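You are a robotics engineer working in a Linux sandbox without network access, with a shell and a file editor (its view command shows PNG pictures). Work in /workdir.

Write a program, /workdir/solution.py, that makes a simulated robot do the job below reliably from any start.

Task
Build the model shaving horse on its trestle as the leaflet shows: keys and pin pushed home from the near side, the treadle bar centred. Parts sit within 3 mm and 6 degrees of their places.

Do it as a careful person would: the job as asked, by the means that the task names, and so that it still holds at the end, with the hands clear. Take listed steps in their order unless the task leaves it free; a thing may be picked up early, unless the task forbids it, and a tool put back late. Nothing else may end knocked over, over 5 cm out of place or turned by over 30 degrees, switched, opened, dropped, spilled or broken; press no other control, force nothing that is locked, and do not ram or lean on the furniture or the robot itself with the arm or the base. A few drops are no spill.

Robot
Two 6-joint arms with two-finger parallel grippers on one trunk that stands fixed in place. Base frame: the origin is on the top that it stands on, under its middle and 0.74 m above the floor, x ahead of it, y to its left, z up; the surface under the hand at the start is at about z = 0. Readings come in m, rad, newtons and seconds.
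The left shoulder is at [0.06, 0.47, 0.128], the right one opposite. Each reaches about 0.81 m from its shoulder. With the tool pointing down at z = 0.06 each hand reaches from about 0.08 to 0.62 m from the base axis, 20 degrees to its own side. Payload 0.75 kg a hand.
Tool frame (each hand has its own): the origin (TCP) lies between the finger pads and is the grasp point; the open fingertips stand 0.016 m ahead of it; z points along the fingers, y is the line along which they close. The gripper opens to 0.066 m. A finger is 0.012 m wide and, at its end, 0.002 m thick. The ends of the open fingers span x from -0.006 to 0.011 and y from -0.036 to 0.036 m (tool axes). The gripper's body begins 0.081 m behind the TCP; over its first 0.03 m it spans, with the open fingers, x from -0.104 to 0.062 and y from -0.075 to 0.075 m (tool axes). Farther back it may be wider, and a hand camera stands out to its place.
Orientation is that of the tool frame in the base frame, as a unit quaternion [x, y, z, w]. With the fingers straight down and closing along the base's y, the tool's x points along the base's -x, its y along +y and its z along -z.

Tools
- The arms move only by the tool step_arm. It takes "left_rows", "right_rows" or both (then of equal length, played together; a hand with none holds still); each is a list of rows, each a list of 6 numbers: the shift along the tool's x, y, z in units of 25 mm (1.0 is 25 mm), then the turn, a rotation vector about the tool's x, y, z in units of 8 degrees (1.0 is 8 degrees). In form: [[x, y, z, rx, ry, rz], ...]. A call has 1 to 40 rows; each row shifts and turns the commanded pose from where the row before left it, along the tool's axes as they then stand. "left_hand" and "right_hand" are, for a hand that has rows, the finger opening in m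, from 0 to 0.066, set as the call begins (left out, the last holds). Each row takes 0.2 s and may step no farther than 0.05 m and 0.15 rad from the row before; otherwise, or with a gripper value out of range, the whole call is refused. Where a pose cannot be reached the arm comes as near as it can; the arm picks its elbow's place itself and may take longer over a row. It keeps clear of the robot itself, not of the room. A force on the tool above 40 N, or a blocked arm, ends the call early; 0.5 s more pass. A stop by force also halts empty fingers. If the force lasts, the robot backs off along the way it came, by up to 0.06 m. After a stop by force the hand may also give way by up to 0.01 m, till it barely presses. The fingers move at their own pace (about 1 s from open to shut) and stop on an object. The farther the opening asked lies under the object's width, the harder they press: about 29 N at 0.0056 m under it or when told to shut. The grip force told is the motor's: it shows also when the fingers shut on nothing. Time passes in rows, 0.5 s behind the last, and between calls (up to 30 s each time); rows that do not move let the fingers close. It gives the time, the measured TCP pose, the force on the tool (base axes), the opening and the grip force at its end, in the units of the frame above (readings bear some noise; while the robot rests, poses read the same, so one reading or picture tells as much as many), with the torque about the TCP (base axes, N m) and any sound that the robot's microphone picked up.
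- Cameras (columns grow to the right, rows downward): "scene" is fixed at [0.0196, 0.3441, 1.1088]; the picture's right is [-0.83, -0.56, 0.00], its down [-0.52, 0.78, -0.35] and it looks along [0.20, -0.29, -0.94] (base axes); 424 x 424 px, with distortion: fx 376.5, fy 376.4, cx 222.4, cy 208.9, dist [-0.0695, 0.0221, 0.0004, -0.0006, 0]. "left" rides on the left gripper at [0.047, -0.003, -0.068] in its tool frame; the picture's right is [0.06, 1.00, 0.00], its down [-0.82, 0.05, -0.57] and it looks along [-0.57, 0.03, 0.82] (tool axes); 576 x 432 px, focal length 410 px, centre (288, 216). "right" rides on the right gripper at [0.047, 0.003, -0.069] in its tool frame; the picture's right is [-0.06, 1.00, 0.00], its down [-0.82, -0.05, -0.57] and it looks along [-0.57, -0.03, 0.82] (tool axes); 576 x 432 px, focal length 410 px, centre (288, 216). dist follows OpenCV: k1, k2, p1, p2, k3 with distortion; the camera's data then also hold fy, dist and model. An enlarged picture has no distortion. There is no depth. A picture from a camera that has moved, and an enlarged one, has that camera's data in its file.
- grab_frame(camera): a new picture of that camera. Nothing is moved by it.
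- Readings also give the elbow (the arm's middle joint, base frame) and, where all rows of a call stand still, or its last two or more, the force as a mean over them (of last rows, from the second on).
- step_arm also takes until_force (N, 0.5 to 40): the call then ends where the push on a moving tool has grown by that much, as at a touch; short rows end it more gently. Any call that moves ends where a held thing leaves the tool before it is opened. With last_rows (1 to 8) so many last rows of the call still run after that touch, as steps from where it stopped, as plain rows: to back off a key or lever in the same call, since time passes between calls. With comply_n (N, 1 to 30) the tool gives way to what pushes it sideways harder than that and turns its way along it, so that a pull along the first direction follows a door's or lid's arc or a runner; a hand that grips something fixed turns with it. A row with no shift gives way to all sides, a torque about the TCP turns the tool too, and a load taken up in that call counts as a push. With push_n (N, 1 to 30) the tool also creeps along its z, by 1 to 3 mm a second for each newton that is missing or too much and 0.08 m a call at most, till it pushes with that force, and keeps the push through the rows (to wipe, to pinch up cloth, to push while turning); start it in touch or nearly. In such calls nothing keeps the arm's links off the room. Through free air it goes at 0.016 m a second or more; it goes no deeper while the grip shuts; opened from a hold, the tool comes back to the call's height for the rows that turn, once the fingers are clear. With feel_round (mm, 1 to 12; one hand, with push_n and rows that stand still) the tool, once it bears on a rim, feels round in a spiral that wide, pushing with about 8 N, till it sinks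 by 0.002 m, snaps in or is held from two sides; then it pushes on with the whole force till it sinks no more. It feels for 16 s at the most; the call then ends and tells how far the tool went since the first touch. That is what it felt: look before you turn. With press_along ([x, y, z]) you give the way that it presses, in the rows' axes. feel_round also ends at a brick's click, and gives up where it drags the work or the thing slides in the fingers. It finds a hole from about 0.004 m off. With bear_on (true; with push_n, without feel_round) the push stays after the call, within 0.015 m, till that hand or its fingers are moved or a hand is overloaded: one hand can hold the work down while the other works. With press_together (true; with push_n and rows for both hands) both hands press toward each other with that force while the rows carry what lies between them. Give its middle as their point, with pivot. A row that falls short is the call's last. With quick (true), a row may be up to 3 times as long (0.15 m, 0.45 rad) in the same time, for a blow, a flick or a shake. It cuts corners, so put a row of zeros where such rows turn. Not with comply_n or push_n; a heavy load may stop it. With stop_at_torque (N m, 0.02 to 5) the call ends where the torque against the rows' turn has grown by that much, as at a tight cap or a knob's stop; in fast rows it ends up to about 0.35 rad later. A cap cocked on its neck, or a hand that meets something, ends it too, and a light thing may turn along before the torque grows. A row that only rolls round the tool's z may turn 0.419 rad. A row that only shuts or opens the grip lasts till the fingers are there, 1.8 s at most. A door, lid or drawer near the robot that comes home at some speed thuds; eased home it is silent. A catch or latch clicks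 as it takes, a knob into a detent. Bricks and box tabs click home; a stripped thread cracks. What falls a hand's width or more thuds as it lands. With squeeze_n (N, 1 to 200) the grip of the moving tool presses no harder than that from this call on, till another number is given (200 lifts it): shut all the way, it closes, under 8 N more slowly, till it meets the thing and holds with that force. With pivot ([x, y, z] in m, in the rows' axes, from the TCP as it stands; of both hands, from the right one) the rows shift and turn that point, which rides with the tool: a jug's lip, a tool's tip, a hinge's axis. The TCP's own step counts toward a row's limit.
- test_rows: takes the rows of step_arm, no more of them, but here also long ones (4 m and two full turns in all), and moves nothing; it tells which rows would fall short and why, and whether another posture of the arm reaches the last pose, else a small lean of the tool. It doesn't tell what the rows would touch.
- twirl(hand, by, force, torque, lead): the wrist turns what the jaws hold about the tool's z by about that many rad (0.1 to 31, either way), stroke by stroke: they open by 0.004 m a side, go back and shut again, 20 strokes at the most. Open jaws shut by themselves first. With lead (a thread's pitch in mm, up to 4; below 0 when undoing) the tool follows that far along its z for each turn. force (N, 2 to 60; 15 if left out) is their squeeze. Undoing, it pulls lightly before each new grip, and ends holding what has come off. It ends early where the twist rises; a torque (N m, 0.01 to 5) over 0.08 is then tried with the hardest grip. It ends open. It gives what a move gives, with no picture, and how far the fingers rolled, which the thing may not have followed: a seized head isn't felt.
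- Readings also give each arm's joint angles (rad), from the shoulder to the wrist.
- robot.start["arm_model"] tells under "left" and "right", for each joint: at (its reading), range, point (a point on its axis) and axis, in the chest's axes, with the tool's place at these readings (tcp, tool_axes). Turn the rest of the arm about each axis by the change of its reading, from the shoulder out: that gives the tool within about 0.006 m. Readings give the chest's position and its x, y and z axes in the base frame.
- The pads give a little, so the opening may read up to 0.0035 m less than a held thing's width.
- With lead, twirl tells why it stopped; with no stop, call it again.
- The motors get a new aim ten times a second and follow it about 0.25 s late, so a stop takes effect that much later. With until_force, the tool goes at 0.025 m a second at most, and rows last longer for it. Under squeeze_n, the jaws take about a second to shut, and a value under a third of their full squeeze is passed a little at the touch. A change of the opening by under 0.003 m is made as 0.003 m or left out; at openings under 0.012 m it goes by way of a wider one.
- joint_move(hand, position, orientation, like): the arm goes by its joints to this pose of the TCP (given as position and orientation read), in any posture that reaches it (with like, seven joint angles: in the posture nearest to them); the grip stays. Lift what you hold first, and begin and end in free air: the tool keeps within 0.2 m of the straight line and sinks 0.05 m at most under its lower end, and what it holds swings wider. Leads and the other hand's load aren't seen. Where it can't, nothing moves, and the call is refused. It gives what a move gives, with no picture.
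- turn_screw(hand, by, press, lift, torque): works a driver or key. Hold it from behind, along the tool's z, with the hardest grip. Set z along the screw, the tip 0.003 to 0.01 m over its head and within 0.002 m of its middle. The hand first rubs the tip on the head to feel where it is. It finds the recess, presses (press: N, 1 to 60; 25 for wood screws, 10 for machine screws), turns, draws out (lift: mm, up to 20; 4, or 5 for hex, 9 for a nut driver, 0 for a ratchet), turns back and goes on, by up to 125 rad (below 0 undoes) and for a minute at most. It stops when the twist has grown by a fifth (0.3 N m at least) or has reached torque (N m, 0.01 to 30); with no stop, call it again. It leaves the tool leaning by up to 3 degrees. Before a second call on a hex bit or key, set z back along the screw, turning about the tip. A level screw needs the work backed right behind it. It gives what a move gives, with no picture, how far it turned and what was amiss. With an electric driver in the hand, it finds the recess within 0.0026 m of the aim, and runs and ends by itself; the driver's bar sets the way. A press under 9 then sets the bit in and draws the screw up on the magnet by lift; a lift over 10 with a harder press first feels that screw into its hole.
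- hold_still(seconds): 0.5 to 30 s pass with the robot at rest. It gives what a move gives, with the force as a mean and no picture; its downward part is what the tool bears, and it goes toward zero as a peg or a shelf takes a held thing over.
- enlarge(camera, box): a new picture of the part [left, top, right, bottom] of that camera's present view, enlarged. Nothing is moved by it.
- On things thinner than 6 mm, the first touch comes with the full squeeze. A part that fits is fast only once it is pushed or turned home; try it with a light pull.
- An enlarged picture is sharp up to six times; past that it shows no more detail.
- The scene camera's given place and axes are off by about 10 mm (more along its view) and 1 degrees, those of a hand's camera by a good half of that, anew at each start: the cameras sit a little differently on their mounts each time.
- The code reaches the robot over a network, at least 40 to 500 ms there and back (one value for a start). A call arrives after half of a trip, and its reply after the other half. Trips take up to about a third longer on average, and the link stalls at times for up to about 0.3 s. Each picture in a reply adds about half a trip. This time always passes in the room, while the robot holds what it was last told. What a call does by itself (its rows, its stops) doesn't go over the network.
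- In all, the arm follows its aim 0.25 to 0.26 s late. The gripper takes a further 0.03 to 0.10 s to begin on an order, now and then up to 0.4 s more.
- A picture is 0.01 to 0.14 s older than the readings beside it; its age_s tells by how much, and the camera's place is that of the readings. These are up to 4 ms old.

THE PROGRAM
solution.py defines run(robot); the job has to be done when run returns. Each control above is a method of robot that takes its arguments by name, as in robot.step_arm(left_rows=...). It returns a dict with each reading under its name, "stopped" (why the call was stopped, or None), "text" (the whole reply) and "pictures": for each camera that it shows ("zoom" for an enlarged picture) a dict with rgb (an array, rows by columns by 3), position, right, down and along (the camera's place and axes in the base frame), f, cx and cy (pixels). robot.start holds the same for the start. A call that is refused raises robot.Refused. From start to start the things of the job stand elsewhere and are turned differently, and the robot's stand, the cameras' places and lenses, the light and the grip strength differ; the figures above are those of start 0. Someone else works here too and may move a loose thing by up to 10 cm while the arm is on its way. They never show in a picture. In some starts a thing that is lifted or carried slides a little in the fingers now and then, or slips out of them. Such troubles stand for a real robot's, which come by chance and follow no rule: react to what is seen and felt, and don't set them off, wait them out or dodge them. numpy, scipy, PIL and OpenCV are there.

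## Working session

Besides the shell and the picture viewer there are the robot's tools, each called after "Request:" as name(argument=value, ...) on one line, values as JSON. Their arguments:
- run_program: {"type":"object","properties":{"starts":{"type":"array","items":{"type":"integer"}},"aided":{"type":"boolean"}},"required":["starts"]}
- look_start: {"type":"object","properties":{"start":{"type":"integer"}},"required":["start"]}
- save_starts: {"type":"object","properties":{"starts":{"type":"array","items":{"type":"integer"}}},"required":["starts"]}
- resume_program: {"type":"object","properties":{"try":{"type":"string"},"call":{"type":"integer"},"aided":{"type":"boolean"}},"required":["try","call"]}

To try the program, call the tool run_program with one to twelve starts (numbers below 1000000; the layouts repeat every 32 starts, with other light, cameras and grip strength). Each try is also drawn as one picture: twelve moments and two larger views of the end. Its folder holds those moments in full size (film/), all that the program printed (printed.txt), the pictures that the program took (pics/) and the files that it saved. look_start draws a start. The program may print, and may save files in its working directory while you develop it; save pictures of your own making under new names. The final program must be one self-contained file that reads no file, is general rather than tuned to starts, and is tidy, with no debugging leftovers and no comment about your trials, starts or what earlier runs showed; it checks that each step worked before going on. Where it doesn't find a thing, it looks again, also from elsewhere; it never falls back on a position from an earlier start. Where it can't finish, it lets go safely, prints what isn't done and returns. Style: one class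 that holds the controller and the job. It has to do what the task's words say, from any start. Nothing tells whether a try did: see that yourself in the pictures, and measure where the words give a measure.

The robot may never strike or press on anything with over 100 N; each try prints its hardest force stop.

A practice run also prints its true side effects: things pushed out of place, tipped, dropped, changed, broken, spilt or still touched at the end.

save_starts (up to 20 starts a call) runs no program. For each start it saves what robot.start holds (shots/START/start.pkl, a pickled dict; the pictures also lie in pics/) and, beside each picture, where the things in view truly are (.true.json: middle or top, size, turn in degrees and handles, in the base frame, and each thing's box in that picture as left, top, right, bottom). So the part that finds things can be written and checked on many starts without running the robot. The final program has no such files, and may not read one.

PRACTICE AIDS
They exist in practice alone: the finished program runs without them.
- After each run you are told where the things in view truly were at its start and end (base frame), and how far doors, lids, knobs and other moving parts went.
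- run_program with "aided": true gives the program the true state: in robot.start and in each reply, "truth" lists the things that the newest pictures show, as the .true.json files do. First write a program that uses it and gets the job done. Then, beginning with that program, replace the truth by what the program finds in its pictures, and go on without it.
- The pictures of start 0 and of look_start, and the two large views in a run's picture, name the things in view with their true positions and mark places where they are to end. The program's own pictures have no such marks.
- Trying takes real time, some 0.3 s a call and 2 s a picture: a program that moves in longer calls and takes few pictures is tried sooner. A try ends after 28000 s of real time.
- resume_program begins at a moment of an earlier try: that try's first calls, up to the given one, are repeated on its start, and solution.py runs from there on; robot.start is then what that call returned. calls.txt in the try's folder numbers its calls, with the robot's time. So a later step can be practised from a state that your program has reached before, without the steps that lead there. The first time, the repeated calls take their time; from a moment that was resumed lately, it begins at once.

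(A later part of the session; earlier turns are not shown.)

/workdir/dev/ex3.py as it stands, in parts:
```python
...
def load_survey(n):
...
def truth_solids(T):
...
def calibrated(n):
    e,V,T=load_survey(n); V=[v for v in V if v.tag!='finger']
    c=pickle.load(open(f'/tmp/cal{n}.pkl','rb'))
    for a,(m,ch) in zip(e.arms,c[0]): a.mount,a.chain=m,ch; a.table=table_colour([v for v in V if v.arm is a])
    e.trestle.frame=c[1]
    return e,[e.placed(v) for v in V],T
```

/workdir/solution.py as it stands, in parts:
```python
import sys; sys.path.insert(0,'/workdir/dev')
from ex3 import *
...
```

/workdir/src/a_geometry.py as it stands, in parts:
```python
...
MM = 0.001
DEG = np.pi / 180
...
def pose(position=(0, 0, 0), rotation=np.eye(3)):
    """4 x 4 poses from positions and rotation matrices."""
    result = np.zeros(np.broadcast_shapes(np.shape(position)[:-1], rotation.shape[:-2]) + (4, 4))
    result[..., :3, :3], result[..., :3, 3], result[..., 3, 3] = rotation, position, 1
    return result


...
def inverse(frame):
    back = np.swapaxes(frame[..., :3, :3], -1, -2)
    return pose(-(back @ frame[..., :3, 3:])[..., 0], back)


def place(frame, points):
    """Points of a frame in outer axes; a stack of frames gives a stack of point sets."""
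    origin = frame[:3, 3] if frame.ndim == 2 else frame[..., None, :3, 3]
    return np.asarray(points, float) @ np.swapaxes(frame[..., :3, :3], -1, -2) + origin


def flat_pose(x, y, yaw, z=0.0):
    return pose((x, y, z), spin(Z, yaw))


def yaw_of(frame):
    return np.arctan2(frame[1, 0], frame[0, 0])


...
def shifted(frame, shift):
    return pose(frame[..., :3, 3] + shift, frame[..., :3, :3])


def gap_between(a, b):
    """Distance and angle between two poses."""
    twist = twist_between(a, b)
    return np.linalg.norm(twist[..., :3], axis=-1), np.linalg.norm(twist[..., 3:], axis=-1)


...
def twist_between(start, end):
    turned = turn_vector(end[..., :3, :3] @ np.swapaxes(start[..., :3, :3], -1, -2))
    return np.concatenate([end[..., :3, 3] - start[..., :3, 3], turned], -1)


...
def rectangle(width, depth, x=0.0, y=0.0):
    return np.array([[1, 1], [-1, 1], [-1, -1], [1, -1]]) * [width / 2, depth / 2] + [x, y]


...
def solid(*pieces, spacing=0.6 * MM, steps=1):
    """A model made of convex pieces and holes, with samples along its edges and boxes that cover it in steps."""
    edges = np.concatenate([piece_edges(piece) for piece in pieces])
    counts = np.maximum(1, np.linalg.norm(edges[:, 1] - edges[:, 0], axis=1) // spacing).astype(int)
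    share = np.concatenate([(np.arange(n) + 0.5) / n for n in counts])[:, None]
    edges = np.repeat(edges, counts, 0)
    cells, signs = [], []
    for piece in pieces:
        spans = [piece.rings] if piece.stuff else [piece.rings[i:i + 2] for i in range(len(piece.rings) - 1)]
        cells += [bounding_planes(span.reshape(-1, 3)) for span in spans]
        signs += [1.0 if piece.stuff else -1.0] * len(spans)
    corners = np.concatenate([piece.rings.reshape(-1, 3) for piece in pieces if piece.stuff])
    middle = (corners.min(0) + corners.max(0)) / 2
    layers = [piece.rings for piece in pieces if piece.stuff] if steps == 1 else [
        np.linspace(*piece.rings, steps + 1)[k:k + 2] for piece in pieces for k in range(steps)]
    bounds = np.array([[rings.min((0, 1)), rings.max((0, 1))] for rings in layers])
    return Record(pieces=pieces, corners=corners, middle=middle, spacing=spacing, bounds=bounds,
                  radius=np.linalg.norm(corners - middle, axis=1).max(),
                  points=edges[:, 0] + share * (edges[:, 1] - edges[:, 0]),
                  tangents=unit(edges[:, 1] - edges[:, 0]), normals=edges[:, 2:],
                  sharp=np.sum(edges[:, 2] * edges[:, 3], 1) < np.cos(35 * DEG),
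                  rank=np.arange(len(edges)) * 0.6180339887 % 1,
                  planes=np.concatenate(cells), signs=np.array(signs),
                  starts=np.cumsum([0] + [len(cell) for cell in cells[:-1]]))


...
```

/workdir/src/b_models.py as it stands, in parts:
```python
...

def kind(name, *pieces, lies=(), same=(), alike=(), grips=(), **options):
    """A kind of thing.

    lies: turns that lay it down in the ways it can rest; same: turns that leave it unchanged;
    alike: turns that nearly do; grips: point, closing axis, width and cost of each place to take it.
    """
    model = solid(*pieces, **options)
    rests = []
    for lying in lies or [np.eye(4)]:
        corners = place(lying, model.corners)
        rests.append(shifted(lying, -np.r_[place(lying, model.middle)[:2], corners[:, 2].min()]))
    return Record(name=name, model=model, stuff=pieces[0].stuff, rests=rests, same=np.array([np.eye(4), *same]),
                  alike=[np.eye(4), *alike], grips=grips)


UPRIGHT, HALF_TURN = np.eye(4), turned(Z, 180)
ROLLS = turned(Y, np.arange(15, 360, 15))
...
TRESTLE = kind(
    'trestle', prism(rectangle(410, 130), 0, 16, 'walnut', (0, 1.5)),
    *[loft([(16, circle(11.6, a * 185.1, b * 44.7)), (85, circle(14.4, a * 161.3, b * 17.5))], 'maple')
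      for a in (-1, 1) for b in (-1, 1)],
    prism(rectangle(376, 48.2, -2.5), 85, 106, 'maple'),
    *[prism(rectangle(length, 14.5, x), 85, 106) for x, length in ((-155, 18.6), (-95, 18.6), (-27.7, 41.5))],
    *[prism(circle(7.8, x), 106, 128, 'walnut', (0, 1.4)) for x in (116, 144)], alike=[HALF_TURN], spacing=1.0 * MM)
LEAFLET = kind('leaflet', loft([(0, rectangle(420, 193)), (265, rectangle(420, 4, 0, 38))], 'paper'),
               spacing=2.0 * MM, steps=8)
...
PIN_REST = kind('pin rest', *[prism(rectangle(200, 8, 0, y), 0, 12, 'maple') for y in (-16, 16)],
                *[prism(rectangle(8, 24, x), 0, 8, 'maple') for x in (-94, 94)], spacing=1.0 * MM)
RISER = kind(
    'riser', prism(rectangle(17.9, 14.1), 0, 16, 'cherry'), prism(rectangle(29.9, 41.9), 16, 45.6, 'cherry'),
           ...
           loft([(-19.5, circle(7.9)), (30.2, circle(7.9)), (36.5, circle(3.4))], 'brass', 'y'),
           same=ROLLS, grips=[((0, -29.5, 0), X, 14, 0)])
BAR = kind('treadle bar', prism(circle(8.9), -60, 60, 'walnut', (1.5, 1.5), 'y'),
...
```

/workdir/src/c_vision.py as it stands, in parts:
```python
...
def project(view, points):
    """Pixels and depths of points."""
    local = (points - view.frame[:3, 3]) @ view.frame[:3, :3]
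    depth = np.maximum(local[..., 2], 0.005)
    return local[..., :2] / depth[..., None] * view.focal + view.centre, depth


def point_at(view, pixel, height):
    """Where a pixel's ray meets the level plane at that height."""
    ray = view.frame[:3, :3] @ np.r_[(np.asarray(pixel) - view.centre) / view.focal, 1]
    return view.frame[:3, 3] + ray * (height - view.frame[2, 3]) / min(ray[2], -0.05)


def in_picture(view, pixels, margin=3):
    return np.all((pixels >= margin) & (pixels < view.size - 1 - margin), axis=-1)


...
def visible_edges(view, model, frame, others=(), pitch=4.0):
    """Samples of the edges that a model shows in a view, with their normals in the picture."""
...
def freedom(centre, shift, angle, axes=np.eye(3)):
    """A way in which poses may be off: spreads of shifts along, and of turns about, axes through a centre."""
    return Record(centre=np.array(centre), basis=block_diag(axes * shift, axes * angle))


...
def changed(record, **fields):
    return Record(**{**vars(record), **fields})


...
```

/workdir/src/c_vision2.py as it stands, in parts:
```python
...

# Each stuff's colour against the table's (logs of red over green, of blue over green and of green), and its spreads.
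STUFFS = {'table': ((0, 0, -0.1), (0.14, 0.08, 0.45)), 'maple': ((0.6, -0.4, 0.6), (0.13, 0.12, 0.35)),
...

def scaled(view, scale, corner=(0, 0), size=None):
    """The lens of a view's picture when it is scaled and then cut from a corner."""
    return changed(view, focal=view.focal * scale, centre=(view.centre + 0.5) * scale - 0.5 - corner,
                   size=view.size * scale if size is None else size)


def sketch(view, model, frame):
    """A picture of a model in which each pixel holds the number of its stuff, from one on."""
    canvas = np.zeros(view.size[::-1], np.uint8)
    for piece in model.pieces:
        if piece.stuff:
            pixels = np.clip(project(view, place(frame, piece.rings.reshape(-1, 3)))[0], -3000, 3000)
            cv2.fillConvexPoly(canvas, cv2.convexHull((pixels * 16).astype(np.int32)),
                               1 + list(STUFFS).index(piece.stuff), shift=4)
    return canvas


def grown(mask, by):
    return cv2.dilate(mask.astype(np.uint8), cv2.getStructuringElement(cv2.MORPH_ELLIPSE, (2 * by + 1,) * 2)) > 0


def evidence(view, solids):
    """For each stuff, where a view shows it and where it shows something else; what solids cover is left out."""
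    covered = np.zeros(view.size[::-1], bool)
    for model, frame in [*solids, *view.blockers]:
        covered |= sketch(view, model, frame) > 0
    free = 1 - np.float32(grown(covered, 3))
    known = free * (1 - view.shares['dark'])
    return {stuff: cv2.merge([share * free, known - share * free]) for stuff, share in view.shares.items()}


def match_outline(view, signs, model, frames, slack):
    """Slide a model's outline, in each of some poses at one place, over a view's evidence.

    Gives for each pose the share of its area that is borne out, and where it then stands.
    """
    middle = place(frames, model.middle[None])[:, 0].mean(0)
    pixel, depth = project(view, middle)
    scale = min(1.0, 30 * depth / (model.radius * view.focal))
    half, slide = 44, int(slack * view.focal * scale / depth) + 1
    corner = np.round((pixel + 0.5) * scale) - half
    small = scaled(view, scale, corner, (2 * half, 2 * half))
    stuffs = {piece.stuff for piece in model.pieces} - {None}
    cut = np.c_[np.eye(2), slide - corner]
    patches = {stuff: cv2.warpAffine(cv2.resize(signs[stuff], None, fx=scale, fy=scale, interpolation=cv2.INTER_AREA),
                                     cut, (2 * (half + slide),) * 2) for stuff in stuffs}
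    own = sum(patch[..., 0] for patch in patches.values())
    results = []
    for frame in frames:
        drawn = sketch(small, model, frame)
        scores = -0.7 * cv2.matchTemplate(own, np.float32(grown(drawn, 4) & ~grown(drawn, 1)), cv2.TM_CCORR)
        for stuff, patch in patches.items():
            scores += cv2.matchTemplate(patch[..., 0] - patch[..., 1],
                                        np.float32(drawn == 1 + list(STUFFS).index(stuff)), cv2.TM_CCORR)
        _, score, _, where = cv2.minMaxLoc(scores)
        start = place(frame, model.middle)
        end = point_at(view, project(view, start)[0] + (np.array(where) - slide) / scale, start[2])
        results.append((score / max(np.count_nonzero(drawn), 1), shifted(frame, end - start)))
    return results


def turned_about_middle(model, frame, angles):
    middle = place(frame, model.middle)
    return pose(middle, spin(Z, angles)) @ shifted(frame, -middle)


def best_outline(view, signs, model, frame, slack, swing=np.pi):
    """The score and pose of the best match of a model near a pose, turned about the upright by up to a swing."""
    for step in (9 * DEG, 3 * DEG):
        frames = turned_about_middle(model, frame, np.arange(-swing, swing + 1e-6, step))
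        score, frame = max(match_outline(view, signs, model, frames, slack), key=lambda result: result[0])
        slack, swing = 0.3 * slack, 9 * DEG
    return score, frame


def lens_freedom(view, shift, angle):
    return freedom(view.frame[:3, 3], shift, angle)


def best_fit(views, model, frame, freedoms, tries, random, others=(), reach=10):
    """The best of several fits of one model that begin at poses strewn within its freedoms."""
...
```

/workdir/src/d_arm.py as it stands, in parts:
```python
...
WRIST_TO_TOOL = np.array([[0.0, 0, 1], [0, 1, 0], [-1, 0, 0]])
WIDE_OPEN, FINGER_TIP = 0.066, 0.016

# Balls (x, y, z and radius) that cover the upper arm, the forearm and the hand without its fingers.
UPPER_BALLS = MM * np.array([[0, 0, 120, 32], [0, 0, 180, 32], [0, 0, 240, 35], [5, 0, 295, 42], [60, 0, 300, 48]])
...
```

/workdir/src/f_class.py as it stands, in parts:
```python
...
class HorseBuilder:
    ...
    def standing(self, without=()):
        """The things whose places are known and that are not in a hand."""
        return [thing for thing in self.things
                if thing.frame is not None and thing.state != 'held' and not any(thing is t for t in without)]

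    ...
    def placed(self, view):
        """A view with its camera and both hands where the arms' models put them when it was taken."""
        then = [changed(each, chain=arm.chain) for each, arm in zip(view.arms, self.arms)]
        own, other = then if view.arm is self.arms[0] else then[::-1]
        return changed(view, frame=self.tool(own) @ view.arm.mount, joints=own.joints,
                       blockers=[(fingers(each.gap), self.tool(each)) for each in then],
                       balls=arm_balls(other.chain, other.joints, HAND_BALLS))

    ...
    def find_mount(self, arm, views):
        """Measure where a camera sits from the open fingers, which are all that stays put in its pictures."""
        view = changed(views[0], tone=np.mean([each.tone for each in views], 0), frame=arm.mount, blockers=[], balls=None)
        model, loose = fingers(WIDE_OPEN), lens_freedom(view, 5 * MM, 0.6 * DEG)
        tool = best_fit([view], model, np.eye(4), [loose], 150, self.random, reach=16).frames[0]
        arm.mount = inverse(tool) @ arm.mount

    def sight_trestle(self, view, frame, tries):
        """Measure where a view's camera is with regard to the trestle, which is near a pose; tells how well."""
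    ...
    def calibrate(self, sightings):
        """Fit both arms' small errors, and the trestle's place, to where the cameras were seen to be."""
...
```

```bash
cd /workdir; python3 - <<'E'
p='/workdir/src/b_models.py'; s=open(p).read()
s=s.replace("rectangle(420, 4, 0, 38)","rectangle(420, 3, 0, 56)")
s=s.replace("same=ROLLS, grips","same=ROLLS, alike=[HALF_TURN], grips")
open(p,'w').write(s)
p='/workdir/src/c_vision2.py'; s=open(p).read()
old=s[s.index("# Each stuff's"):s.index("def scaled")]
new='''# Each stuff's colour against the table's, in the terms of log_colours, and its spreads.
STUFFS = {'table': ((0, 0, -0.1), (0.05, 0.04, 0.4)), 'maple': ((0.29, -0.25, 0.4), (0.045, 0.07, 0.38)),
          'cherry': ((0.53, -0.36, -0.2), (0.05, 0.08, 0.38)), 'walnut': ((0.47, -0.15, -0.45), (0.05, 0.075, 0.33)),
          'brass': ((0, -0.8, 0.15), (0.11, 0.25, 0.4)), 'leather': ((0, -0.37, 0.05), (0.04, 0.05, 0.25)),
          'dark': ((0.33, -0.08, -0.95), (0.04, 0.09, 0.35)), 'paper': ((0.35, -0.03, 0.6), (0.035, 0.06, 0.3))}


def log_colours(view):
    """Each pixel's purpleness, blueness and brightness; the first hardly changes with the light."""
    red, green, blue = cv2.split(np.log(cv2.GaussianBlur(view.rgb.astype(np.float32), (0, 0), 0.8) + 6))
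    return cv2.merge([red - green + 0.7 * (blue - green), blue - green, green])


def table_colour(views):
    """The colour of the table, which is the greenest large surface in some views."""
    colours = np.concatenate([log_colours(view)[::6, ::6].reshape(-1, 3) for view in views])
    return np.median(colours[colours[:, 0] < np.percentile(colours[:, 0], 10) + 0.1], 0)


def stuff_shares(view, table):
    """How likely each pixel is to show each stuff."""
    channels = cv2.split(log_colours(view) - np.float32(table))
    odds = {stuff: np.exp(-0.5 * sum(((channel - m) / s) ** 2 for channel, m, s in zip(channels, mean, spread)))
            / float(np.prod(spread)) for stuff, (mean, spread) in STUFFS.items()}
    total = sum(odds.values()) + 1
    return {stuff: each / total for stuff, each in odds.items()}


'''
s=s.replace(old,new)
old=s[s.index("def evidence"):s.index("def match_outline")]
new='''def ground_points(view):
    """Where each pixel's ray meets the table's plane."""
    return point_at(view, np.mgrid[:view.size[0], :view.size[1]].T, 0.0)


def evidence(view, solids, limits):
    """For each stuff, where a view shows it and where another; left out is what solids cover or lies off limits."""
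    ground = ground_points(view)[..., :2]
    covered = np.any((ground < limits[0]) | (ground > limits[1]), -1)
    for model, frame in [*solids, *view.blockers]:
        covered |= sketch(view, model, frame) > 0
    free = np.float32(~grown(covered, 3))
    shares = {stuff: share * free for stuff, share in stuff_shares(view, view.arm.table).items() if stuff != 'dark'}
    known = sum(shares.values())
    return {stuff: cv2.merge([share, known - share]) for stuff, share in shares.items()}


def patches_of(view, signs, kind):
    """The middles of the patches in a view that could be part of a thing of some kind."""
    _, _, stats, middles = cv2.connectedComponentsWithStats(np.uint8(signs[kind.stuff][..., 0] > 0.5))
    points = point_at(view, middles[1:], 0.012)
    areas = stats[1:, cv2.CC_STAT_AREA] * (project(view, points)[1] / view.focal) ** 2
    whole = np.prod(np.sort(np.ptp(kind.model.corners, axis=0))[1:])
    return points[(areas > 0.06 * whole) & (areas < 3 * whole)]


'''
s=s.replace(old,new)
old=s[s.index("def best_outline"):s.index("def lens_freedom")]
new='''def best_outline(view, signs, model, frame, slack):
    """The score and pose of the best match of a model near a pose, however it is turned about the upright."""
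    for swing, step in ((180, 9), (18, 6), (6, 2)):
        frames = turned_about_middle(model, frame, np.arange(-swing, swing + 1, step) * DEG)
        score, frame = max(match_outline(view, signs, model, frames, slack), key=lambda result: result[0])
        slack *= 0.4
    return score, frame


def agreement(views, signs, model, frame):
    """How far the colours in some views bear out a model at a pose, from -1 to 1."""
    score, area = 0.0, 0.0
    for view, sign in zip(views, signs):
        drawn = sketch(view, model, frame)
        ring = grown(drawn, 7) & ~grown(drawn, 3)
        for stuff in {piece.stuff for piece in model.pieces} - {None}:
            inside = sign[stuff][drawn == 1 + list(STUFFS).index(stuff)].sum(0)
            score += inside[0] - inside[1] - 0.7 * sign[stuff][ring, 0].sum()
            area += inside.sum()
    return score / (area + 60)


def resting_freedom(model, frame, shift, yaw, height=0.0, tilt=0.0):
    return freedom(place(frame, model.middle), [shift, shift, height], [tilt, tilt, yaw])


'''
s=s.replace(old,new)
s=s.replace('''        if piece.stuff:
            pixels = np.clip(project(view, place(frame, piece.rings.reshape(-1, 3)))[0], -3000, 3000)
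            cv2.fillConvexPoly(canvas, cv2.convexHull((pixels * 16).astype(np.int32)),
                               1 + list(STUFFS).index(piece.stuff), shift=4)
''','''        pixels, depth = project(view, place(frame, piece.rings.reshape(-1, 3)))
        if piece.stuff and depth.max() > 0.02:
            cv2.fillConvexPoly(canvas, cv2.convexHull(np.int32(np.clip(pixels, -30000, 30000) * 16)),
                               1 + list(STUFFS).index(piece.stuff), shift=4)
''')
open(p,'w').write(s)
p='/workdir/src/c_vision.py'; s=open(p).read()
old=s[s.index("def point_at"):s.index("def in_picture")]
new='''def point_at(view, pixels, height):
    """Where the rays of pixels meet the level plane at a height."""
    rays = (pixels - view.centre) / view.focal @ view.frame[:3, :2].T + view.frame[:3, 2]
    return view.frame[:3, 3] + rays * (height - view.frame[2, 3]) / np.minimum(rays[..., 2:], -0.05)


'''
s=s.replace(old,new)
open(p,'w').write(s)
p='/workdir/src/f_class.py'; s=open(p).read()
s+='''
    def find_walls(self, views):
        """Take the walls to stand where the table is last seen."""
        for view in views:
            ground = ground_points(view)
            on_table = ~grown(stuff_shares(view, view.arm.table)['table'] < 0.8, 4)
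            ground = ground[grown(on_table, 4) & (np.linalg.norm(ground - view.frame[:3, 3], axis=2) < 0.65)]
            if len(ground) > 1000:
                self.walls = np.maximum(self.walls, np.percentile(ground[:, :2], 99.9, axis=0))

    def solids(self, without=()):
        return [(thing.kind.model, thing.frame) for thing in self.standing(without)]

    def resting_poses(self, kind, point):
        """The ways in which a thing can rest at a point, on the table or on a holder that stands there."""
        height = 0.0
        for holder in self.standing():
            if kind in holder.kind.holds and np.all(np.abs(place(inverse(holder.frame), point)[:2])
                                                    < holder.kind.model.corners.max(0)[:2] + 10 * MM):
                height = holder.kind.floor
        return [shifted(rest, np.r_[point[:2], height]) for rest in kind.rests]

    def identify(self, thing, views, frame):
        """Fit a thing, and the poses of it that look alike, to the views that show it best."""
        model, others = thing.kind.model, self.solids([thing])
        counts = [len(visible_edges(view, model, frame, others).local) for view in views]
        views = [changed(views[k], freedoms=[lens_freedom(views[k], 1 * MM, 0.15 * DEG)])
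                 for k in np.argsort(counts)[::-1][:4] if counts[k] > 0.3 * max(counts)]
        best = None
        for tilt, tries in ((2 * DEG, 3), (15 * DEG, 10)):
            for alike in thing.kind.alike:
                start = frame @ alike
                loose = resting_freedom(model, start, 3 * MM, 4 * DEG, 1 * MM + 0.5 * tilt * model.radius, tilt)
                result = best_fit(views, model, start, [loose], tries, self.random, others, 6)
                if best is None or result.merit > best.merit * (1 + tilt):
                    best = result
            if best.shares[0] > 0.62 or model.radius > 0.07:
                break
        return best

    def find(self, thing, views):
        """Search views for a thing whose place is not known; tells whether it was found."""
        kind, guesses = thing.kind, []
        limits = np.array([(-0.04, -0.61), self.walls - 2 * MM])
        signs = [evidence(view, self.solids([thing]), limits) for view in views]
        for view, sign in zip(views, signs):
            for point in patches_of(view, sign, kind):
                guesses += [best_outline(view, sign, kind.model, frame, kind.model.radius)
                            for frame in self.resting_poses(kind, point)]
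        best, tried = 0.2, []
        for score, frame in sorted(guesses, key=lambda guess: -guess[0]):
            if score < 0.1 or len(tried) == 5 or any(gap_between(frame, other)[0] < 5 * MM for other in tried):
                continue
            tried.append(frame)
            result = self.identify(thing, views, frame)
            merit = result.shares[0] * agreement(views, signs, kind.model, result.frames[0])
            if merit > best:
                best, thing.frame = merit, result.frames[0]
                thing.debug = (score, result.shares[0], merit, len(guesses), len(tried))
        return best > 0.2
'''
open(p,'w').write(s)
p='/workdir/src/b_models.py'; s=open(p).read()
s=s.replace("def kind(name, *pieces, lies=(), same=(), alike=(), grips=(), **options):","def kind(name, *pieces, lies=(), same=(), alike=(), grips=(), holds=(), floor=0.0, **options):")
s=s.replace("alike=[np.eye(4), *alike], grips=grips)","alike=[np.eye(4), *alike], grips=grips, holds=holds, floor=floor * MM)")
s=s.replace("of each place to take it.\n","of each place to take it;\n    holds and floor: the names of the things that may rest on it, and at what height.\n")
s=s.replace("alike=[HALF_TURN], spacing=1.0 * MM)\nPIN_REST","alike=[HALF_TURN], holds=['lever'], floor=8, spacing=1.0 * MM)\nPIN_REST")
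s=s.replace("for x in (-94, 94)], spacing=1.0 * MM)","for x in (-94, 94)],\n                holds=['pin', 'treadle bar', 'key'], floor=11, spacing=1.0 * MM)")
open(p,'w').write(s)
p='/workdir/src/f_class.py'; s=open(p).read()
s=s.replace("if kind in holder.kind.holds","if kind.name in holder.kind.holds")
open(p,'w').write(s)
E
cat >> dev/ex3.py <<'E'
def compare(e,T,G):
    S=truth_solids(T); o=[]
    for th in e.things:
        if th.frame is None: o.append(f'**{th.kind.name} MISSING'); continue
        c=place(inverse(G)@th.frame,th.kind.model.middle)
        cand=[(np.linalg.norm(c-t['centre']),f,t) for k,f,t in S if k is th.kind]
        if not cand: o.append(f'{th.kind.name}?'); continue
        d,f,t=min(cand,key=lambda x:x[0]); ang=min(gap_between(inverse(G)@th.frame@s,f)[1] for s in th.kind.same)/DEG
        dbg=getattr(th,'debug',(0,0,0,0,0))
        o.append(('**' if d>0.006 or ang>8 else '')+f"{th.kind.name[:5]} {d*1000:.0f}/{ang:.0f} s{dbg[0]:.1f} e{dbg[1]:.1f} m{dbg[2]:.1f}")
    return '; '.join(o)
E
cat > /tmp/v.py <<'E'
import sys; sys.path.insert(0,'/workdir/dev')
from ex3 import *
for n in map(int,sys.argv[1:]):
    e,V,T=calibrated(n); S=truth_solids(T)
    F=[f for k,f,t in S if k is TRESTLE][0]; G=e.trestle.frame@inverse(F)
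    e.find_walls(V); V=[v for v in V if v.tag=='survey']; ts=[]
    for th in e.things[1:]:
        t=time.time(); e.find(th,V); ts.append(round(time.time()-t))
    print(n,e.walls,ts,compare(e,T,G))
    pickle.dump([th.frame for th in e.things],open(f'/tmp/found{n}.pkl','wb'))
E
export OMP_NUM_THREADS=1 OPENBLAS_NUM_THREADS=1; (timeout 550 python3 /tmp/v.py 36 50 63 48 > /tmp/o1 2>&1 &  timeout 550 python3 /tmp/v.py 45 59 52 > /tmp/o2 2>&1; wait); cat /tmp/o1 /tmp/o2 | sed "s/'//g; s/  */ /g"
```

```text
36 [0.7489 0.6509] [1, 3, 2, 1, 2, 3, 5, 1, 4, 3, 4, 2, 8, 8, 8] trest 0/0 s0.0 e0.0 m0.0; **leafl 166/89 s0.2 e0.7 m0.4; bridg 3/4 s0.8 e0.8 m0.8; slott 3/2 s0.7 e0.8 m0.5; pin r 2/1 s0.4 e0.7 m0.4; **lever 8/133 s0.6 e0.4 m0.3; seat 2/1 s0.8 e0.7 m0.7; head 1/0 s0.7 e0.9 m0.7; pad 3/1 s0.9 e0.8 m0.7; **riser 3/179 s0.7 e0.9 m0.7; **riser 2/180 s0.7 e0.8 m0.6; **tread 251/82 s0.5 e0.6 m0.3; pin 1/1 s0.3 e0.8 m0.5; **key 3/169 s0.7 e0.9 m0.8; **key 1/19 s0.7 e0.9 m0.5; **key 4/174 s0.5 e0.8 m0.4
50 [0.7566 0.6507] [1, 4, 2, 2, 3, 1, 3, 1, 3, 3, 5, 2, 6, 6, 6] trest 0/0 s0.0 e0.0 m0.0; **leafl 153/89 s0.1 e0.6 m0.5; bridg 4/3 s0.8 e1.0 m0.9; slott 5/0 s0.4 e0.7 m0.3; pin r 1/1 s0.4 e0.8 m0.4; **lever 4/11 s0.5 e0.6 m0.5; seat 1/1 s0.7 e0.8 m0.7; head 2/1 s0.7 e0.8 m0.7; pad 1/1 s0.1 e0.8 m0.7; riser 4/1 s0.8 e0.8 m0.7; **riser 2/180 s0.7 e0.8 m0.6; tread 1/0 s0.3 e0.9 m0.6; pin 1/3 s0.3 e0.8 m0.5; **key 4/18 s0.6 e0.9 m0.6; **key 10/5 s0.4 e0.7 m0.3; **key MISSING
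63 [0.747 0.6468] [1, 4, 2, 1, 3, 1, 4, 1, 3, 3, 5, 2, 9, 8, 8] trest 0/0 s0.0 e0.0 m0.0; **leaflet MISSING; bridg 6/1 s0.8 e0.9 m0.9; slott 5/0 s0.7 e0.8 m0.5; pin r 2/1 s0.4 e0.8 m0.4; **lever MISSING; seat 3/1 s0.9 e0.8 m0.7; head 2/1 s0.7 e0.8 m0.6; pad 2/2 s0.9 e0.8 m0.7; **riser 4/180 s0.8 e0.9 m0.7; **riser 4/180 s0.6 e0.9 m0.7; tread 1/1 s0.4 e0.9 m0.6; pin 1/2 s0.4 e0.8 m0.6; **key 3/171 s0.8 e0.9 m0.7; key 3/1 s0.8 e0.9 m0.6; **key 282/68 s0.7 e0.7 m0.2
48 [0.6563 0.6475] [1, 7, 2, 3, 7, 1, 4, 1, 4, 5, 9, 2, 18, 19, 19] trest 0/0 s0.0 e0.0 m0.0; **leaflet MISSING; bridg 3/2 s0.7 e0.9 m0.8; slott 3/1 s0.7 e0.8 m0.5; pin r 3/4 s0.2 e0.8 m0.5; **lever 11/37 s0.5 e0.5 m0.4; seat 3/3 s0.4 e0.7 m0.7; head 2/1 s0.7 e0.8 m0.7; pad 2/1 s0.9 e0.9 m0.8; **riser 3/179 s0.6 e0.9 m0.6; **riser 4/180 s0.7 e0.9 m0.6; **treadle bar MISSING; pin 3/1 s0.3 e0.7 m0.4; **key MISSING; **key MISSING; **key MISSING
45 [0.7033 0.5927] [2, 3, 1, 2, 2, 2, 3, 0, 3, 3, 4, 2, 5, 4, 3] trest 0/0 s0.0 e0.0 m0.0; **leafl 13/180 s0.3 e0.5 m0.3; bridg 4/3 s0.7 e0.9 m0.9; slott 3/1 s0.6 e0.7 m0.5; pin r 3/2 s0.4 e0.8 m0.5; **lever 5/140 s0.2 e0.5 m0.3; seat 4/2 s0.8 e0.8 m0.6; head 2/0 s0.7 e0.9 m0.7; pad 2/1 s0.8 e0.8 m0.8; riser 2/0 s0.7 e0.9 m0.6; riser 1/0 s0.6 e0.9 m0.6; tread 2/1 s0.4 e0.9 m0.5; pin 2/1 s0.4 e0.8 m0.6; **key 3/170 s0.7 e0.7 m0.4; key 3/1 s0.2 e0.9 m0.5; key 2/7 s0.7 e0.8 m0.5
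59 [0.6932 0.6522] [1, 3, 1, 1, 2, 1, 2, 0, 3, 2, 3, 2, 3, 3, 2] trest 0/0 s0.0 e0.0 m0.0; **leafl 4/179 s0.2 e0.4 m0.3; bridg 6/2 s0.8 e0.8 m0.7; slott 4/1 s0.7 e0.7 m0.4; pin r 3/2 s0.5 e0.8 m0.5; lever 4/1 s0.4 e0.8 m0.7; seat 2/0 s0.9 e0.8 m0.7; head 3/1 s0.8 e0.7 m0.6; pad 2/1 s0.9 e0.9 m0.8; **riser 4/180 s0.7 e0.9 m0.7; **riser 2/180 s0.6 e0.8 m0.6; tread 3/1 s0.1 e0.9 m0.6; pin 4/3 s0.3 e0.8 m0.6; key 2/1 s0.6 e0.8 m0.6; key 2/1 s0.6 e0.9 m0.6; **key 1/19 s0.4 e0.7 m0.5
52 [0.6931 0.5994] [1, 3, 1, 1, 1, 2, 2, 1, 5, 2, 4, 2, 7, 7, 6] trest 0/0 s0.0 e0.0 m0.0; **leafl 153/87 s0.2 e0.5 m0.3; bridg 5/2 s0.8 e0.9 m0.8; slott 5/1 s0.7 e0.7 m0.5; pin r 3/3 s0.4 e0.9 m0.6; **lever MISSING; seat 4/0 s0.8 e0.8 m0.7; **head 6/1 s0.7 e0.8 m0.6; pad 3/1 s0.9 e0.7 m0.7; riser 1/0 s0.7 e0.8 m0.6; riser 2/1 s0.5 e0.8 m0.5; tread 4/1 s0.4 e0.9 m0.6; pin 4/2 s0.5 e0.8 m0.6; **key 5/19 s0.7 e0.8 m0.7; key 4/1 s0.5 e0.9 m0.6; key 4/1 s0.3 e0.8 m0.6
```

```bash
cd /workdir; python3 - <<'E'
p='/workdir/src/c_vision2.py'; s=open(p).read()
s=s.replace('''def resting_freedom''','''def cover_colour(views, signs, kind, random):
    """The pose, for a thing too large for any one view, in which it covers most of its colour and least of others."""
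    small = [scaled(view, 1 / 8, size=view.size // 8) for view in views]
    gains = [cv2.resize(sign[kind.stuff] @ np.float32([1, -0.3]) - sign['table'][..., 0], view.size,
                        interpolation=cv2.INTER_AREA) for view, sign in zip(small, signs)]

    def gain(place_and_yaw):
        frame = flat_pose(*place_and_yaw)
        return sum(each[sketch(view, kind.model, frame) > 0].sum() for view, each in zip(small, gains))

    tries = random.uniform((0, -0.6, -np.pi), (0.8, 0.6, np.pi), (300, 3))
    for spread in 0.6 ** np.arange(7):
        best = np.array(sorted(tries, key=gain)[-5:])
        tries = np.r_[best, np.repeat(best, 10, 0) + spread * random.normal(0, (0.05, 0.08, 0.5), (50, 3))]
    return flat_pose(*best[-1])


def resting_freedom''')
open(p,'w').write(s)
p='/workdir/src/f_class.py'; s=open(p).read()
s=s.replace('''        limits = np.array([(-0.04, -0.61), self.walls - 2 * MM])
        signs = [evidence(view, self.solids([thing]), limits) for view in views]
        for view, sign in zip(views, signs):
            for point in patches_of(view, sign, kind):
''','''        limits = np.array([(-0.04, -0.61), self.walls - 2 * MM])
        signs = [evidence(view, self.solids([thing]), limits) for view in views]
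        if kind is LEVER:
            guesses += [(1.0, holder.frame @ at(x, 0, 8)) for holder in self.standing() if holder.kind is BLOCK for x in (-60, 60)]
        for view, sign in zip(views, signs):
            for point in patches_of(view, sign, kind) if view.frame[2, 2] < -0.85 else ():
''')
s=s.replace('''    def find(self''','''    def find_leaflet(self, views):
        signs = [evidence(view, self.solids(), np.array([(-0.04, -0.61), (9, 9)])) for view in views]
        frame = cover_colour(views, signs, LEAFLET, self.random)
        self.things[1].debug = [frame[0,3],frame[1,3],yaw_of(frame)]
        loose = resting_freedom(LEAFLET.model, frame, 6 * MM, 1.5 * DEG)
        self.things[1].frame = best_fit(views, LEAFLET.model, frame, [loose], 6, self.random, self.solids()).frames[0]

    def find(self''')
open(p,'w').write(s)
E
cat > /tmp/v.py <<'E'
import sys; sys.path.insert(0,'/workdir/dev')
from ex3 import *
for n in map(int,sys.argv[1:]):
    e,V,T=calibrated(n); S=truth_solids(T)
    F=[f for k,f,t in S if k is TRESTLE][0]; G=e.trestle.frame@inverse(F)
    e.find_walls(V); t=time.time(); e.find_leaflet(V); ts=[round(time.time()-t)]
    L=G@[f for k,f,t in S if k is LEAFLET][0]
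    print(n,(twist_between(L,flat_pose(*e.things[1].debug))*1000).round(),(twist_between(L,e.things[1].frame)*1000).round())
    e,V,T=load_survey(n); V=[v for v in V if v.tag!='finger']; c=pickle.load(open(f'/tmp/cal{n}.pkl','rb'))
    for a,(m,ch) in zip(e.arms,c[0]): a.mount=m; a.table=table_colour([v for v in V if v.arm is a and v.tag=='survey'])
    V=[e.placed(v) for v in V]; sv=[v for v in V if v.tag=='survey']
    signs=[evidence(v,[],np.array([(-0.04, -0.61), (0.62, 0.55)])) for v in sv]; TRESTLE.stuff='walnut'
    for v in V:
        if v.tag!='trestle': continue
        sg=evidence(v,[],np.array([(-0.04, -0.61), (9,9)]))
        sc,f=best_outline(v,sg,TRESTLE.model,F@at(20,20),0.06)
        r=[e.sight_trestle(v,f@h,4) for h in TRESTLE.alike]
        k=int(np.argmax([x.hits*x.share for x in r])); g=f@TRESTLE.alike[k]
        print(f'  {sc:.2f}',(twist_between(F,g)*np.repeat([1000,1/DEG],3))[[0,1,5]].round(),f'{r[k].share:.2f}',end=';')
    print(ts)
E
export OMP_NUM_THREADS=1 OPENBLAS_NUM_THREADS=1; (timeout 550 python3 /tmp/v.py 36 50 63 48 > /tmp/o1 2>&1 &  timeout 550 python3 /tmp/v.py 45 59 52 > /tmp/o2 2>&1; wait); cat /tmp/o1 /tmp/o2 | sed "s/'//g; s/  */ /g"
```

```text
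36 [ 5. -3. -1. 0. 0. -2.] [ 2. 1. -1. 0. 0. 3.]
 0.57 [-1. -9. 5.] 0.87; 0.68 [ -7. -13. 5.] 0.86; 0.65 [ 11. -16. 5.] 0.81; 0.40 [-15. -33. 2.] 0.84; 0.59 [ -3. -36. 5.] 0.67; 0.61 [ 42. -26. 7.] 0.84; 0.43 [16. 17. 0.] 0.84; 0.33 [ 22. -15. -2.] 0.84; 0.48 [25. 3. -2.] 0.87; 0.47 [ 8. 16. -2.] 0.87; 0.59 [17. 7. -2.] 0.84; 0.41 [24. 5. -2.] 0.89;[2]
50 [ 8. -3. -1. 0. 0. 12.] [ 1. 1. -1. 0. 0. 8.]
 0.56 [ 6. -14. -2.] 0.86; 0.64 [ 13. -22. -2.] 0.86; 0.47 [14. -2. 0.] 0.86; 0.46 [ 7. -10. -2.] 0.82; 0.44 [12. 4. 0.] 0.86; 0.38 [12. -1. 0.] 0.84; 0.55 [-8. -9. 0.] 0.85; 0.52 [-5. 4. -2.] 0.83; 0.49 [ 2. -15. -2.] 0.87; 0.53 [ -5. -12. 0.] 0.87; 0.64 [ 6. -12. -4.] 0.85; 0.42 [ -5. -32. -4.] 0.89;[2]
63 [ 8. 1. -1. 0. 0. 20.] [ 2. 2. -1. 0. 0. 14.]
 0.60 [-10. -5. 0.] 0.84; 0.51 [-19. 2. -2.] 0.86; 0.66 [ -3. -10. 0.] 0.85; 0.46 [-1. 5. -2.] 0.84; 0.64 [ 0. -15. 0.] 0.85; 0.51 [ 1. -60. -180.] 0.55; 0.45 [11. -6. -2.] 0.85; 0.41 [ 15. -26. 0.] 0.81; 0.58 [31. -1. -4.] 0.72; 0.45 [10. 2. 0.] 0.82; 0.56 [23. 4. -2.] 0.80; 0.56 [36. 4. 0.] 0.77;[2]
48 [ 9. 2. -1. 0. 0. 7.] [ 4. 3. -1. 0. 0. 3.]
 0.44 [-8. -1. -2.] 0.87; 0.51 [-14. 8. -4.] 0.88; 0.32 [-14. 17. -4.] 0.90; 0.49 [ 5. 24. -4.] 0.88; 0.50 [-12. 4. -4.] 0.87; 0.66 [-16. -29. -4.] 0.83; 0.38 [ 9. -60. -176.] 0.77; 0.48 [-11. -26. 4.] 0.83; 0.54 [ 9. -19. 4.] 0.86; 0.52 [ 20. -20. 4.] 0.85; 0.42 [ 11. -58. 4.] 0.69; 0.24 [ 2. -63. -178.] 0.59;[2]
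45 [ 3. -5. -1. 0. 0. 7.] [ 1. -0. -1. 0. 0. 2.]
 0.53 [ 3. 15. 0.] 0.85; 0.53 [29. 7. 0.] 0.91; 0.27 [ 10. 94. 180.] 0.74; 0.55 [ 6. 20. 2.] 0.85; 0.36 [ 8. 50. 0.] 0.66; 0.10 [ -5. 107. 178.] 0.55; 0.63 [-11. 8. 2.] 0.86; 0.59 [-1. 34. 0.] 0.85; 0.52 [-2. 10. 0.] 0.91; 0.53 [-4. -6. 0.] 0.83; 0.58 [-10. 6. 2.] 0.84; 0.55 [ -7. -5. 179.] 0.72;[2]
59 [ 6. 1. -1. 0. 0. 3126.] [ 0. 2. -1. 0. 0. 3141.]
 0.44 [ -1. -19. 0.] 0.83; 0.67 [ -6. -24. 0.] 0.79; 0.58 [ 5. -24. 0.] 0.83; 0.59 [-11. -20. 0.] 0.83; 0.51 [ 5. -12. 2.] 0.82; 0.60 [ 21. -19. 2.] 0.79; 0.66 [10. 8. 0.] 0.79; 0.54 [10. -5. 0.] 0.81; 0.63 [ 14. 17. 180.] 0.62; 0.51 [ 7. -3. 0.] 0.76; 0.51 [ 12. -13. 0.] 0.78; 0.46 [20. 18. -2.] 0.77;[2]
52 [ 2. -6. -1. 0. 0. -16.] [ -1. -2. -1. 0. 0. -15.]
 0.47 [ -3. -18. 2.] 0.83; 0.57 [ 3. -14. 4.] 0.88; 0.53 [ 3. -24. 2.] 0.86; 0.61 [-12. -19. 2.] 0.84; 0.54 [ 4. -13. 4.] 0.82; 0.62 [15. -3. 2.] 0.81; 0.64 [-9. 17. 2.] 0.82; 0.45 [ 2. 25. 2.] 0.83; 0.54 [ 1. 17. 0.] 0.85; 0.53 [0. 4. 0.] 0.84; 0.54 [-8. 6. 2.] 0.81; 0.50 [ 5. 29. 2.] 0.86;[2]
```

```bash
cd /workdir; python3 - <<'E'
p='/workdir/src/c_vision2.py'; s=open(p).read()
old=s[s.index("def cover_colour"):s.index("    def gain(")]
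new='''def cover_colour(views, signs, model, random):
    """The pose in which a model too large for any one view covers most of its own colours and least of others."""
    small = [scaled(view, 1 / 8, size=view.size // 8) for view in views]
    gains = [cv2.resize(sum(sign[stuff][..., 0] for stuff in model.stuffs) - sign['table'] @ np.float32([1, 0.25]),
                        view.size, interpolation=cv2.INTER_AREA) for view, sign in zip(small, signs)]

'''
s=s.replace(old,new).replace("sketch(view, kind.model, frame) > 0","sketch(view, model, frame) > 0")
s=s.replace("    stuffs = {piece.stuff for piece in model.pieces} - {None}\n","").replace("for stuff in stuffs}","for stuff in model.stuffs}").replace("in {piece.stuff for piece in model.pieces} - {None}:","in model.stuffs:")
open(p,'w').write(s)
p='/workdir/src/a_geometry.py'; s=open(p).read()
s=s.replace("bounds=bounds,\n","bounds=bounds,\n                  stuffs=sorted({piece.stuff for piece in pieces} - {None}),\n")
open(p,'w').write(s)
p='/workdir/src/f_class.py'; s=open(p).read()
old=s[s.index("    def find_leaflet"):s.index("    def find(self")]
new='''    def signs(self, views, without=(), walls=None):
        limits = np.array([NEAR_RIGHT_CORNER, self.walls - 2 * MM if walls is None else walls])
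        return [evidence(view, self.solids(without), limits) for view in views]

    def find_leaflet(self, views):
        frame = cover_colour(views, self.signs(views, walls=(9, 9)), LEAFLET.model, self.random)
        frame = frame if frame[0, 1] > 0 else frame @ HALF_TURN
        loose = resting_freedom(LEAFLET.model, frame, 6 * MM, 1.5 * DEG)
        self.things[1].frame = best_fit(views, LEAFLET.model, frame, [loose], 6, self.random, self.solids()).frames[0]

    def learn_arms(self, views, close_views):
        """Calibrate both arms against the trestle, which is known only roughly; tells whether that worked."""
        ways = [self.trestle.frame @ way for way in TRESTLE.alike]
        trials = [[self.sight_trestle(view, frame, 14) for view in close_views] for frame in ways]
        best = np.argmax([sum(each.hits * each.share ** 2 for each in trial) for trial in trials])
        self.trestle.frame, sightings = ways[best], trials[best]
        for tries in (10, 3, 0):
            sightings = [each for each in sightings if each.share > 0.7 and each.hits > 150]
            while sightings:
                misses = np.linalg.norm(self.calibrate(sightings).reshape(-1, 6), axis=1)
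                if misses.max() < 5:
                    break
                del sightings[misses.argmax()]
            if tries:
                sightings = [self.sight_trestle(self.placed(view), self.trestle.frame, tries) for view in views + close_views]
        self.debug = (len(sightings), misses.max())
        return all(sum(each.view.arm is arm for each in sightings) >= 4 for arm in self.arms)

'''
s=s.replace(old,new)
s=s.replace('''        limits = np.array([(-0.04, -0.61), self.walls - 2 * MM])
        signs = [evidence(view, self.solids([thing]), limits) for view in views]
''','''        signs = self.signs(views, [thing])
''')
open(p,'w').write(s)
p='/workdir/src/d_arm.py'; s=open(p).read()
s=s.replace("WIDE_OPEN, FINGER_TIP = 0.066, 0.016\n","WIDE_OPEN, FINGER_TIP = 0.066, 0.016\nNEAR_RIGHT_CORNER = (-0.04, -0.61)\n")
open(p,'w').write(s)
E
cat > /tmp/v.py <<'E'
import sys; sys.path.insert(0,'/workdir/dev')
from ex3 import *
for n in map(int,sys.argv[1:]):
    e,V,T=load_survey(n); S=truth_solids(T); t=time.time()
    sv=[v for v in V if v.tag=='survey']; cv=[v for v in V if v.tag=='trestle']
    for a in e.arms:
        own=[v for v in sv if v.arm is a]; e.find_mount(a,own); a.table=table_colour(own)
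    sv=[e.placed(v) for v in sv]; cv=[e.placed(v) for v in cv]
    F=[f for k,f,t in S if k is TRESTLE][0]
    e.trestle.frame=cover_colour(sv,e.signs(sv),TRESTLE.model,e.random); r=(twist_between(F,e.trestle.frame)*1000).round()
    print(n,r,e.learn_arms(sv,cv),e.debug,(twist_between(F,e.trestle.frame)*1000).round(),time.time()-t)
    V=[e.placed(v) for v in sv+cv]
    G=e.trestle.frame@inverse(F)
    e.find_walls(V); e.find_leaflet(V); ts=[]
    for th in e.things[2:]:
        t=time.time(); e.find(th,V); ts.append(round(time.time()-t))
    print(n,e.walls,ts,compare(e,T,G))
    pickle.dump([th.frame for th in e.things],open(f'/tmp/found{n}.pkl','wb'))
E
sed -i 's/dbg=getattr(th,.debug.,(0,0,0,0,0))/dbg=getattr(th,"debug",(0,0,0,0,0))\n        if th.kind in (RISER,LEVER): ang=min(ang,abs(180-ang))\n        if d<0.008 and ang<8 and (dbg[2]>0.4 or dbg[2]==0): continue/' dev/ex3.py
export OMP_NUM_THREADS=1 OPENBLAS_NUM_THREADS=1; (timeout 570 python3 /tmp/v.py 36 50 63 48 > /tmp/o1 2>&1 &  timeout 570 python3 /tmp/v.py 45 59 52 > /tmp/o2 2>&1; wait); cat /tmp/o1 /tmp/o2 | sed "s/'//g; s/  */ /g"
```

```text
36 [ -0. -28. 0. 0. 0. 4.] True (15, np.float64(2.6156497835914703)) [-3. 3. 0. 0. 0. 1.] 25.176419019699097
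36 [0.7486 0.6513] [4, 4, 2, 2, 4, 5, 1, 6, 5, 4, 3, 4, 5, 3] slott 4/1 s0.7 e0.7 m0.4; **key 3/171 s0.7 e0.9 m0.7; **key 2/177 s0.1 e0.8 m0.4; **key 3/170 s0.6 e0.8 m0.3
50 [ 1. -4. 0. 0. 0. -48.] True (17, np.float64(2.567432182235236)) [ 2. 3. 0. 0. 0. 13.] 23.120182275772095
50 [0.7566 0.6507] [5, 2, 2, 4, 3, 3, 2, 6, 6, 4, 3, 4, 4, 2] **leafl 9/0 s0.0 e0.0 m0.0; slott 5/0 s0.4 e0.7 m0.2; pin r 1/1 s0.3 e0.8 m0.3; **key 2/168 s0.2 e0.8 m0.5; **key 4/171 s0.6 e0.8 m0.2
Traceback (most recent call last):
 File "/tmp/v.py", line 11, in <module>
 print(n,r,e.learn_arms(sv,cv),e.debug,(twist_between(F,e.trestle.frame)*1000).round(),time.time()-t)
 ~~~~~~~~~~~~^^^^^^^
 File "solution_all", line 1088, in learn_arms
UnboundLocalError: cannot access local variable misses where it is not associated with a value
45 [ 4. 17. 0. 0. 0. -33.] True (16, np.float64(2.352721929733185)) [ 5. -4. 0. 0. 0. -3.] 22.212535858154297
45 [0.7034 0.5928] [4, 2, 2, 3, 4, 3, 1, 8, 7, 4, 3, 5, 3, 2] tread 3/1 s0.2 e0.9 m0.4; key 4/1 s0.2 e0.8 m0.4; **key 3/172 s0.7 e0.7 m0.3
59 [ 1. 3. 0. 0. 0. 21.] True (17, np.float64(3.677942797429417)) [-5. 2. 0. 0. 0. 1.] 22.314828395843506
59 [0.6931 0.6522] [4, 2, 2, 3, 3, 3, 1, 6, 6, 4, 2, 4, 4, 3] slott 4/1 s0.7 e0.7 m0.4; key 3/0 s0.6 e0.8 m0.4; **key 6/25 s0.4 e0.8 m0.5; key 2/1 s0.7 e0.9 m0.3
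52 [-5. 0. 0. 0. 0. 14.] True (17, np.float64(2.28142768872599)) [-6. 1. 0. 0. 0. 13.] 21.751795053482056
52 [0.6931 0.5994] [3, 2, 1, 2, 5, 2, 2, 8, 4, 4, 2, 4, 3, 3] **key 4/169 s0.3 e0.7 m0.5; **key 4/172 s0.7 e0.8 m0.4; **key 5/176 s0.5 e0.7 m0.3
```

```bash
cd /workdir; python3 - <<'E'
p='/workdir/src/c_vision2.py'; s=open(p).read()
s=s.replace('''    tries = random.uniform((0, -0.6, -np.pi), (0.8, 0.6, np.pi), (300, 3))
''','''    spots = np.concatenate([point_at(view, np.argwhere(each.T > np.min([0.5, each.max() - 1e-6])), model.middle[2])
                            for view, each in zip(small, gains)])
    tries = np.c_[random.choice(spots[:, :2], 300), random.uniform(-np.pi, np.pi, 300)]
''')
open(p,'w').write(s)
p='/workdir/src/f_class.py'; s=open(p).read()
s=s.replace("        self.debug = (len(sightings), misses.max())\n","")
old=s[s.index("    def identify"):s.index("        best = None\n        for tilt")]
new='''    def clearest(self, thing, views, frame, count):
        """The numbers of the views that show most of a thing at a pose."""
        others = self.solids([thing])
        sizes = [len(visible_edges(view, thing.kind.model, frame, others).local) for view in views]
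        return [k for k in np.argsort(sizes)[::-1][:count] if sizes[k] >= 0.4 * max(sizes)]

    def identify(self, thing, views, frame):
        """Fit a thing, and the poses of it that look alike, to some views."""
        model, others = thing.kind.model, self.solids([thing])
        views = [changed(view, freedoms=[lens_freedom(view, 1 * MM, 0.15 * DEG)]) for view in views]
'''
s=s.replace(old,new)
s=s.replace('''            result = self.identify(thing, views, frame)
            merit = result.shares[0] * agreement(views, signs, kind.model, result.frames[0])
''','''            chosen = self.clearest(thing, views, frame, 3)
            result = self.identify(thing, [views[k] for k in chosen], frame)
            merit = result.shares[0] * agreement([(views[k], signs[k]) for k in chosen], kind.model, result.frames[0])
''')
open(p,'w').write(s)
p='/workdir/src/c_vision2.py'; s=open(p).read()
s=s.replace("def agreement(views, signs, model, frame):","def agreement(views_and_signs, model, frame):").replace("    for view, sign in zip(views, signs):\n        drawn","    for view, sign in views_and_signs:\n        drawn")
open(p,'w').write(s)
E
sed -i 's/,e.debug,/,/' /tmp/v.py; sed -i 's/if th.kind in (RISER,LEVER): ang/if th.kind in (RISER,LEVER,KEY): ang/; s/d<0.008 and ang<8/d<0.008 and ang<13/' dev/ex3.py
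export OMP_NUM_THREADS=1 OPENBLAS_NUM_THREADS=1; (timeout 570 python3 /tmp/v.py 63 48 36 > /tmp/o1 2>&1 &  timeout 570 python3 /tmp/v.py 50 45 59 52 > /tmp/o2 2>&1; wait); cat /tmp/o1 /tmp/o2 | sed "s/'//g; s/  */ /g"
```

```text
63 [ 5. -11. 0. -0. -0. -3099.] True [ 2. -0. 0. 0. 0. -15.] 21.362708568572998
63 [0.7469 0.6469] [4, 3, 2, 1, 2, 5, 2, 4, 5, 5, 3, 7, 7, 7] **key MISSING
48 [ -8. -14. 0. -0. -0. -3140.] True [ 8. 1. 0. 0. 0. -6.] 21.036728620529175
48 [0.6562 0.6477] [5, 2, 1, 2, 2, 3, 2, 5, 2, 3, 3, 2, 2, 1] **key 3/10 s0.4 e0.8 m0.3
36 [ 4. -13. 0. 0. 0. 28.] True [-2. 3. 0. 0. 0. 1.] 24.060189962387085
36 [0.7487 0.651 ] [4, 4, 2, 2, 3, 5, 1, 4, 4, 4, 2, 4, 4, 2] **leafl 10/1 s0.0 e0.0 m0.0; key 3/8 s0.5 e0.8 m0.4
50 [ 4. 1. 0. 0. 0. -36.] True [ 2. 3. 0. 0. 0. 13.] 22.877169609069824
50 [0.7565 0.6507] [5, 3, 2, 3, 2, 3, 2, 5, 5, 4, 4, 4, 3, 2] **leafl 9/0 s0.0 e0.0 m0.0; slott 5/1 s0.4 e0.7 m0.3; pin r 1/1 s0.3 e0.8 m0.4; **key 11/21 s0.3 e0.7 m0.3; **key 2/11 s0.6 e0.8 m0.3
45 [ 2. 9. 0. 0. 0. 3115.] True [ 5. -4. 0. 0. 0. -3.] 22.331483840942383
45 [0.7034 0.5927] [4, 2, 2, 2, 3, 3, 1, 7, 6, 4, 3, 5, 4, 2] **leafl 9/0 s0.0 e0.0 m0.0; key 3/1 s0.2 e0.9 m0.4
59 [ 2. 3. 0. 0. 0. 24.] True [-5. 2. 0. 0. 0. 1.] 23.258565425872803
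59 [0.693 0.6523] [4, 2, 2, 3, 3, 3, 1, 5, 5, 3, 2, 4, 3, 3] **leafl 9/2 s0.0 e0.0 m0.0; **key 5/17 s0.4 e0.7 m0.4
52 [-3. 7. 0. 0. 0. 28.] True [-6. 1. 0. 0. 0. 13.] 21.736136198043823
52 [0.6932 0.5995] [4, 2, 1, 2, 4, 2, 1, 7, 4, 3, 2, 3, 2, 2] **leafl 8/2 s0.0 e0.0 m0.0
```

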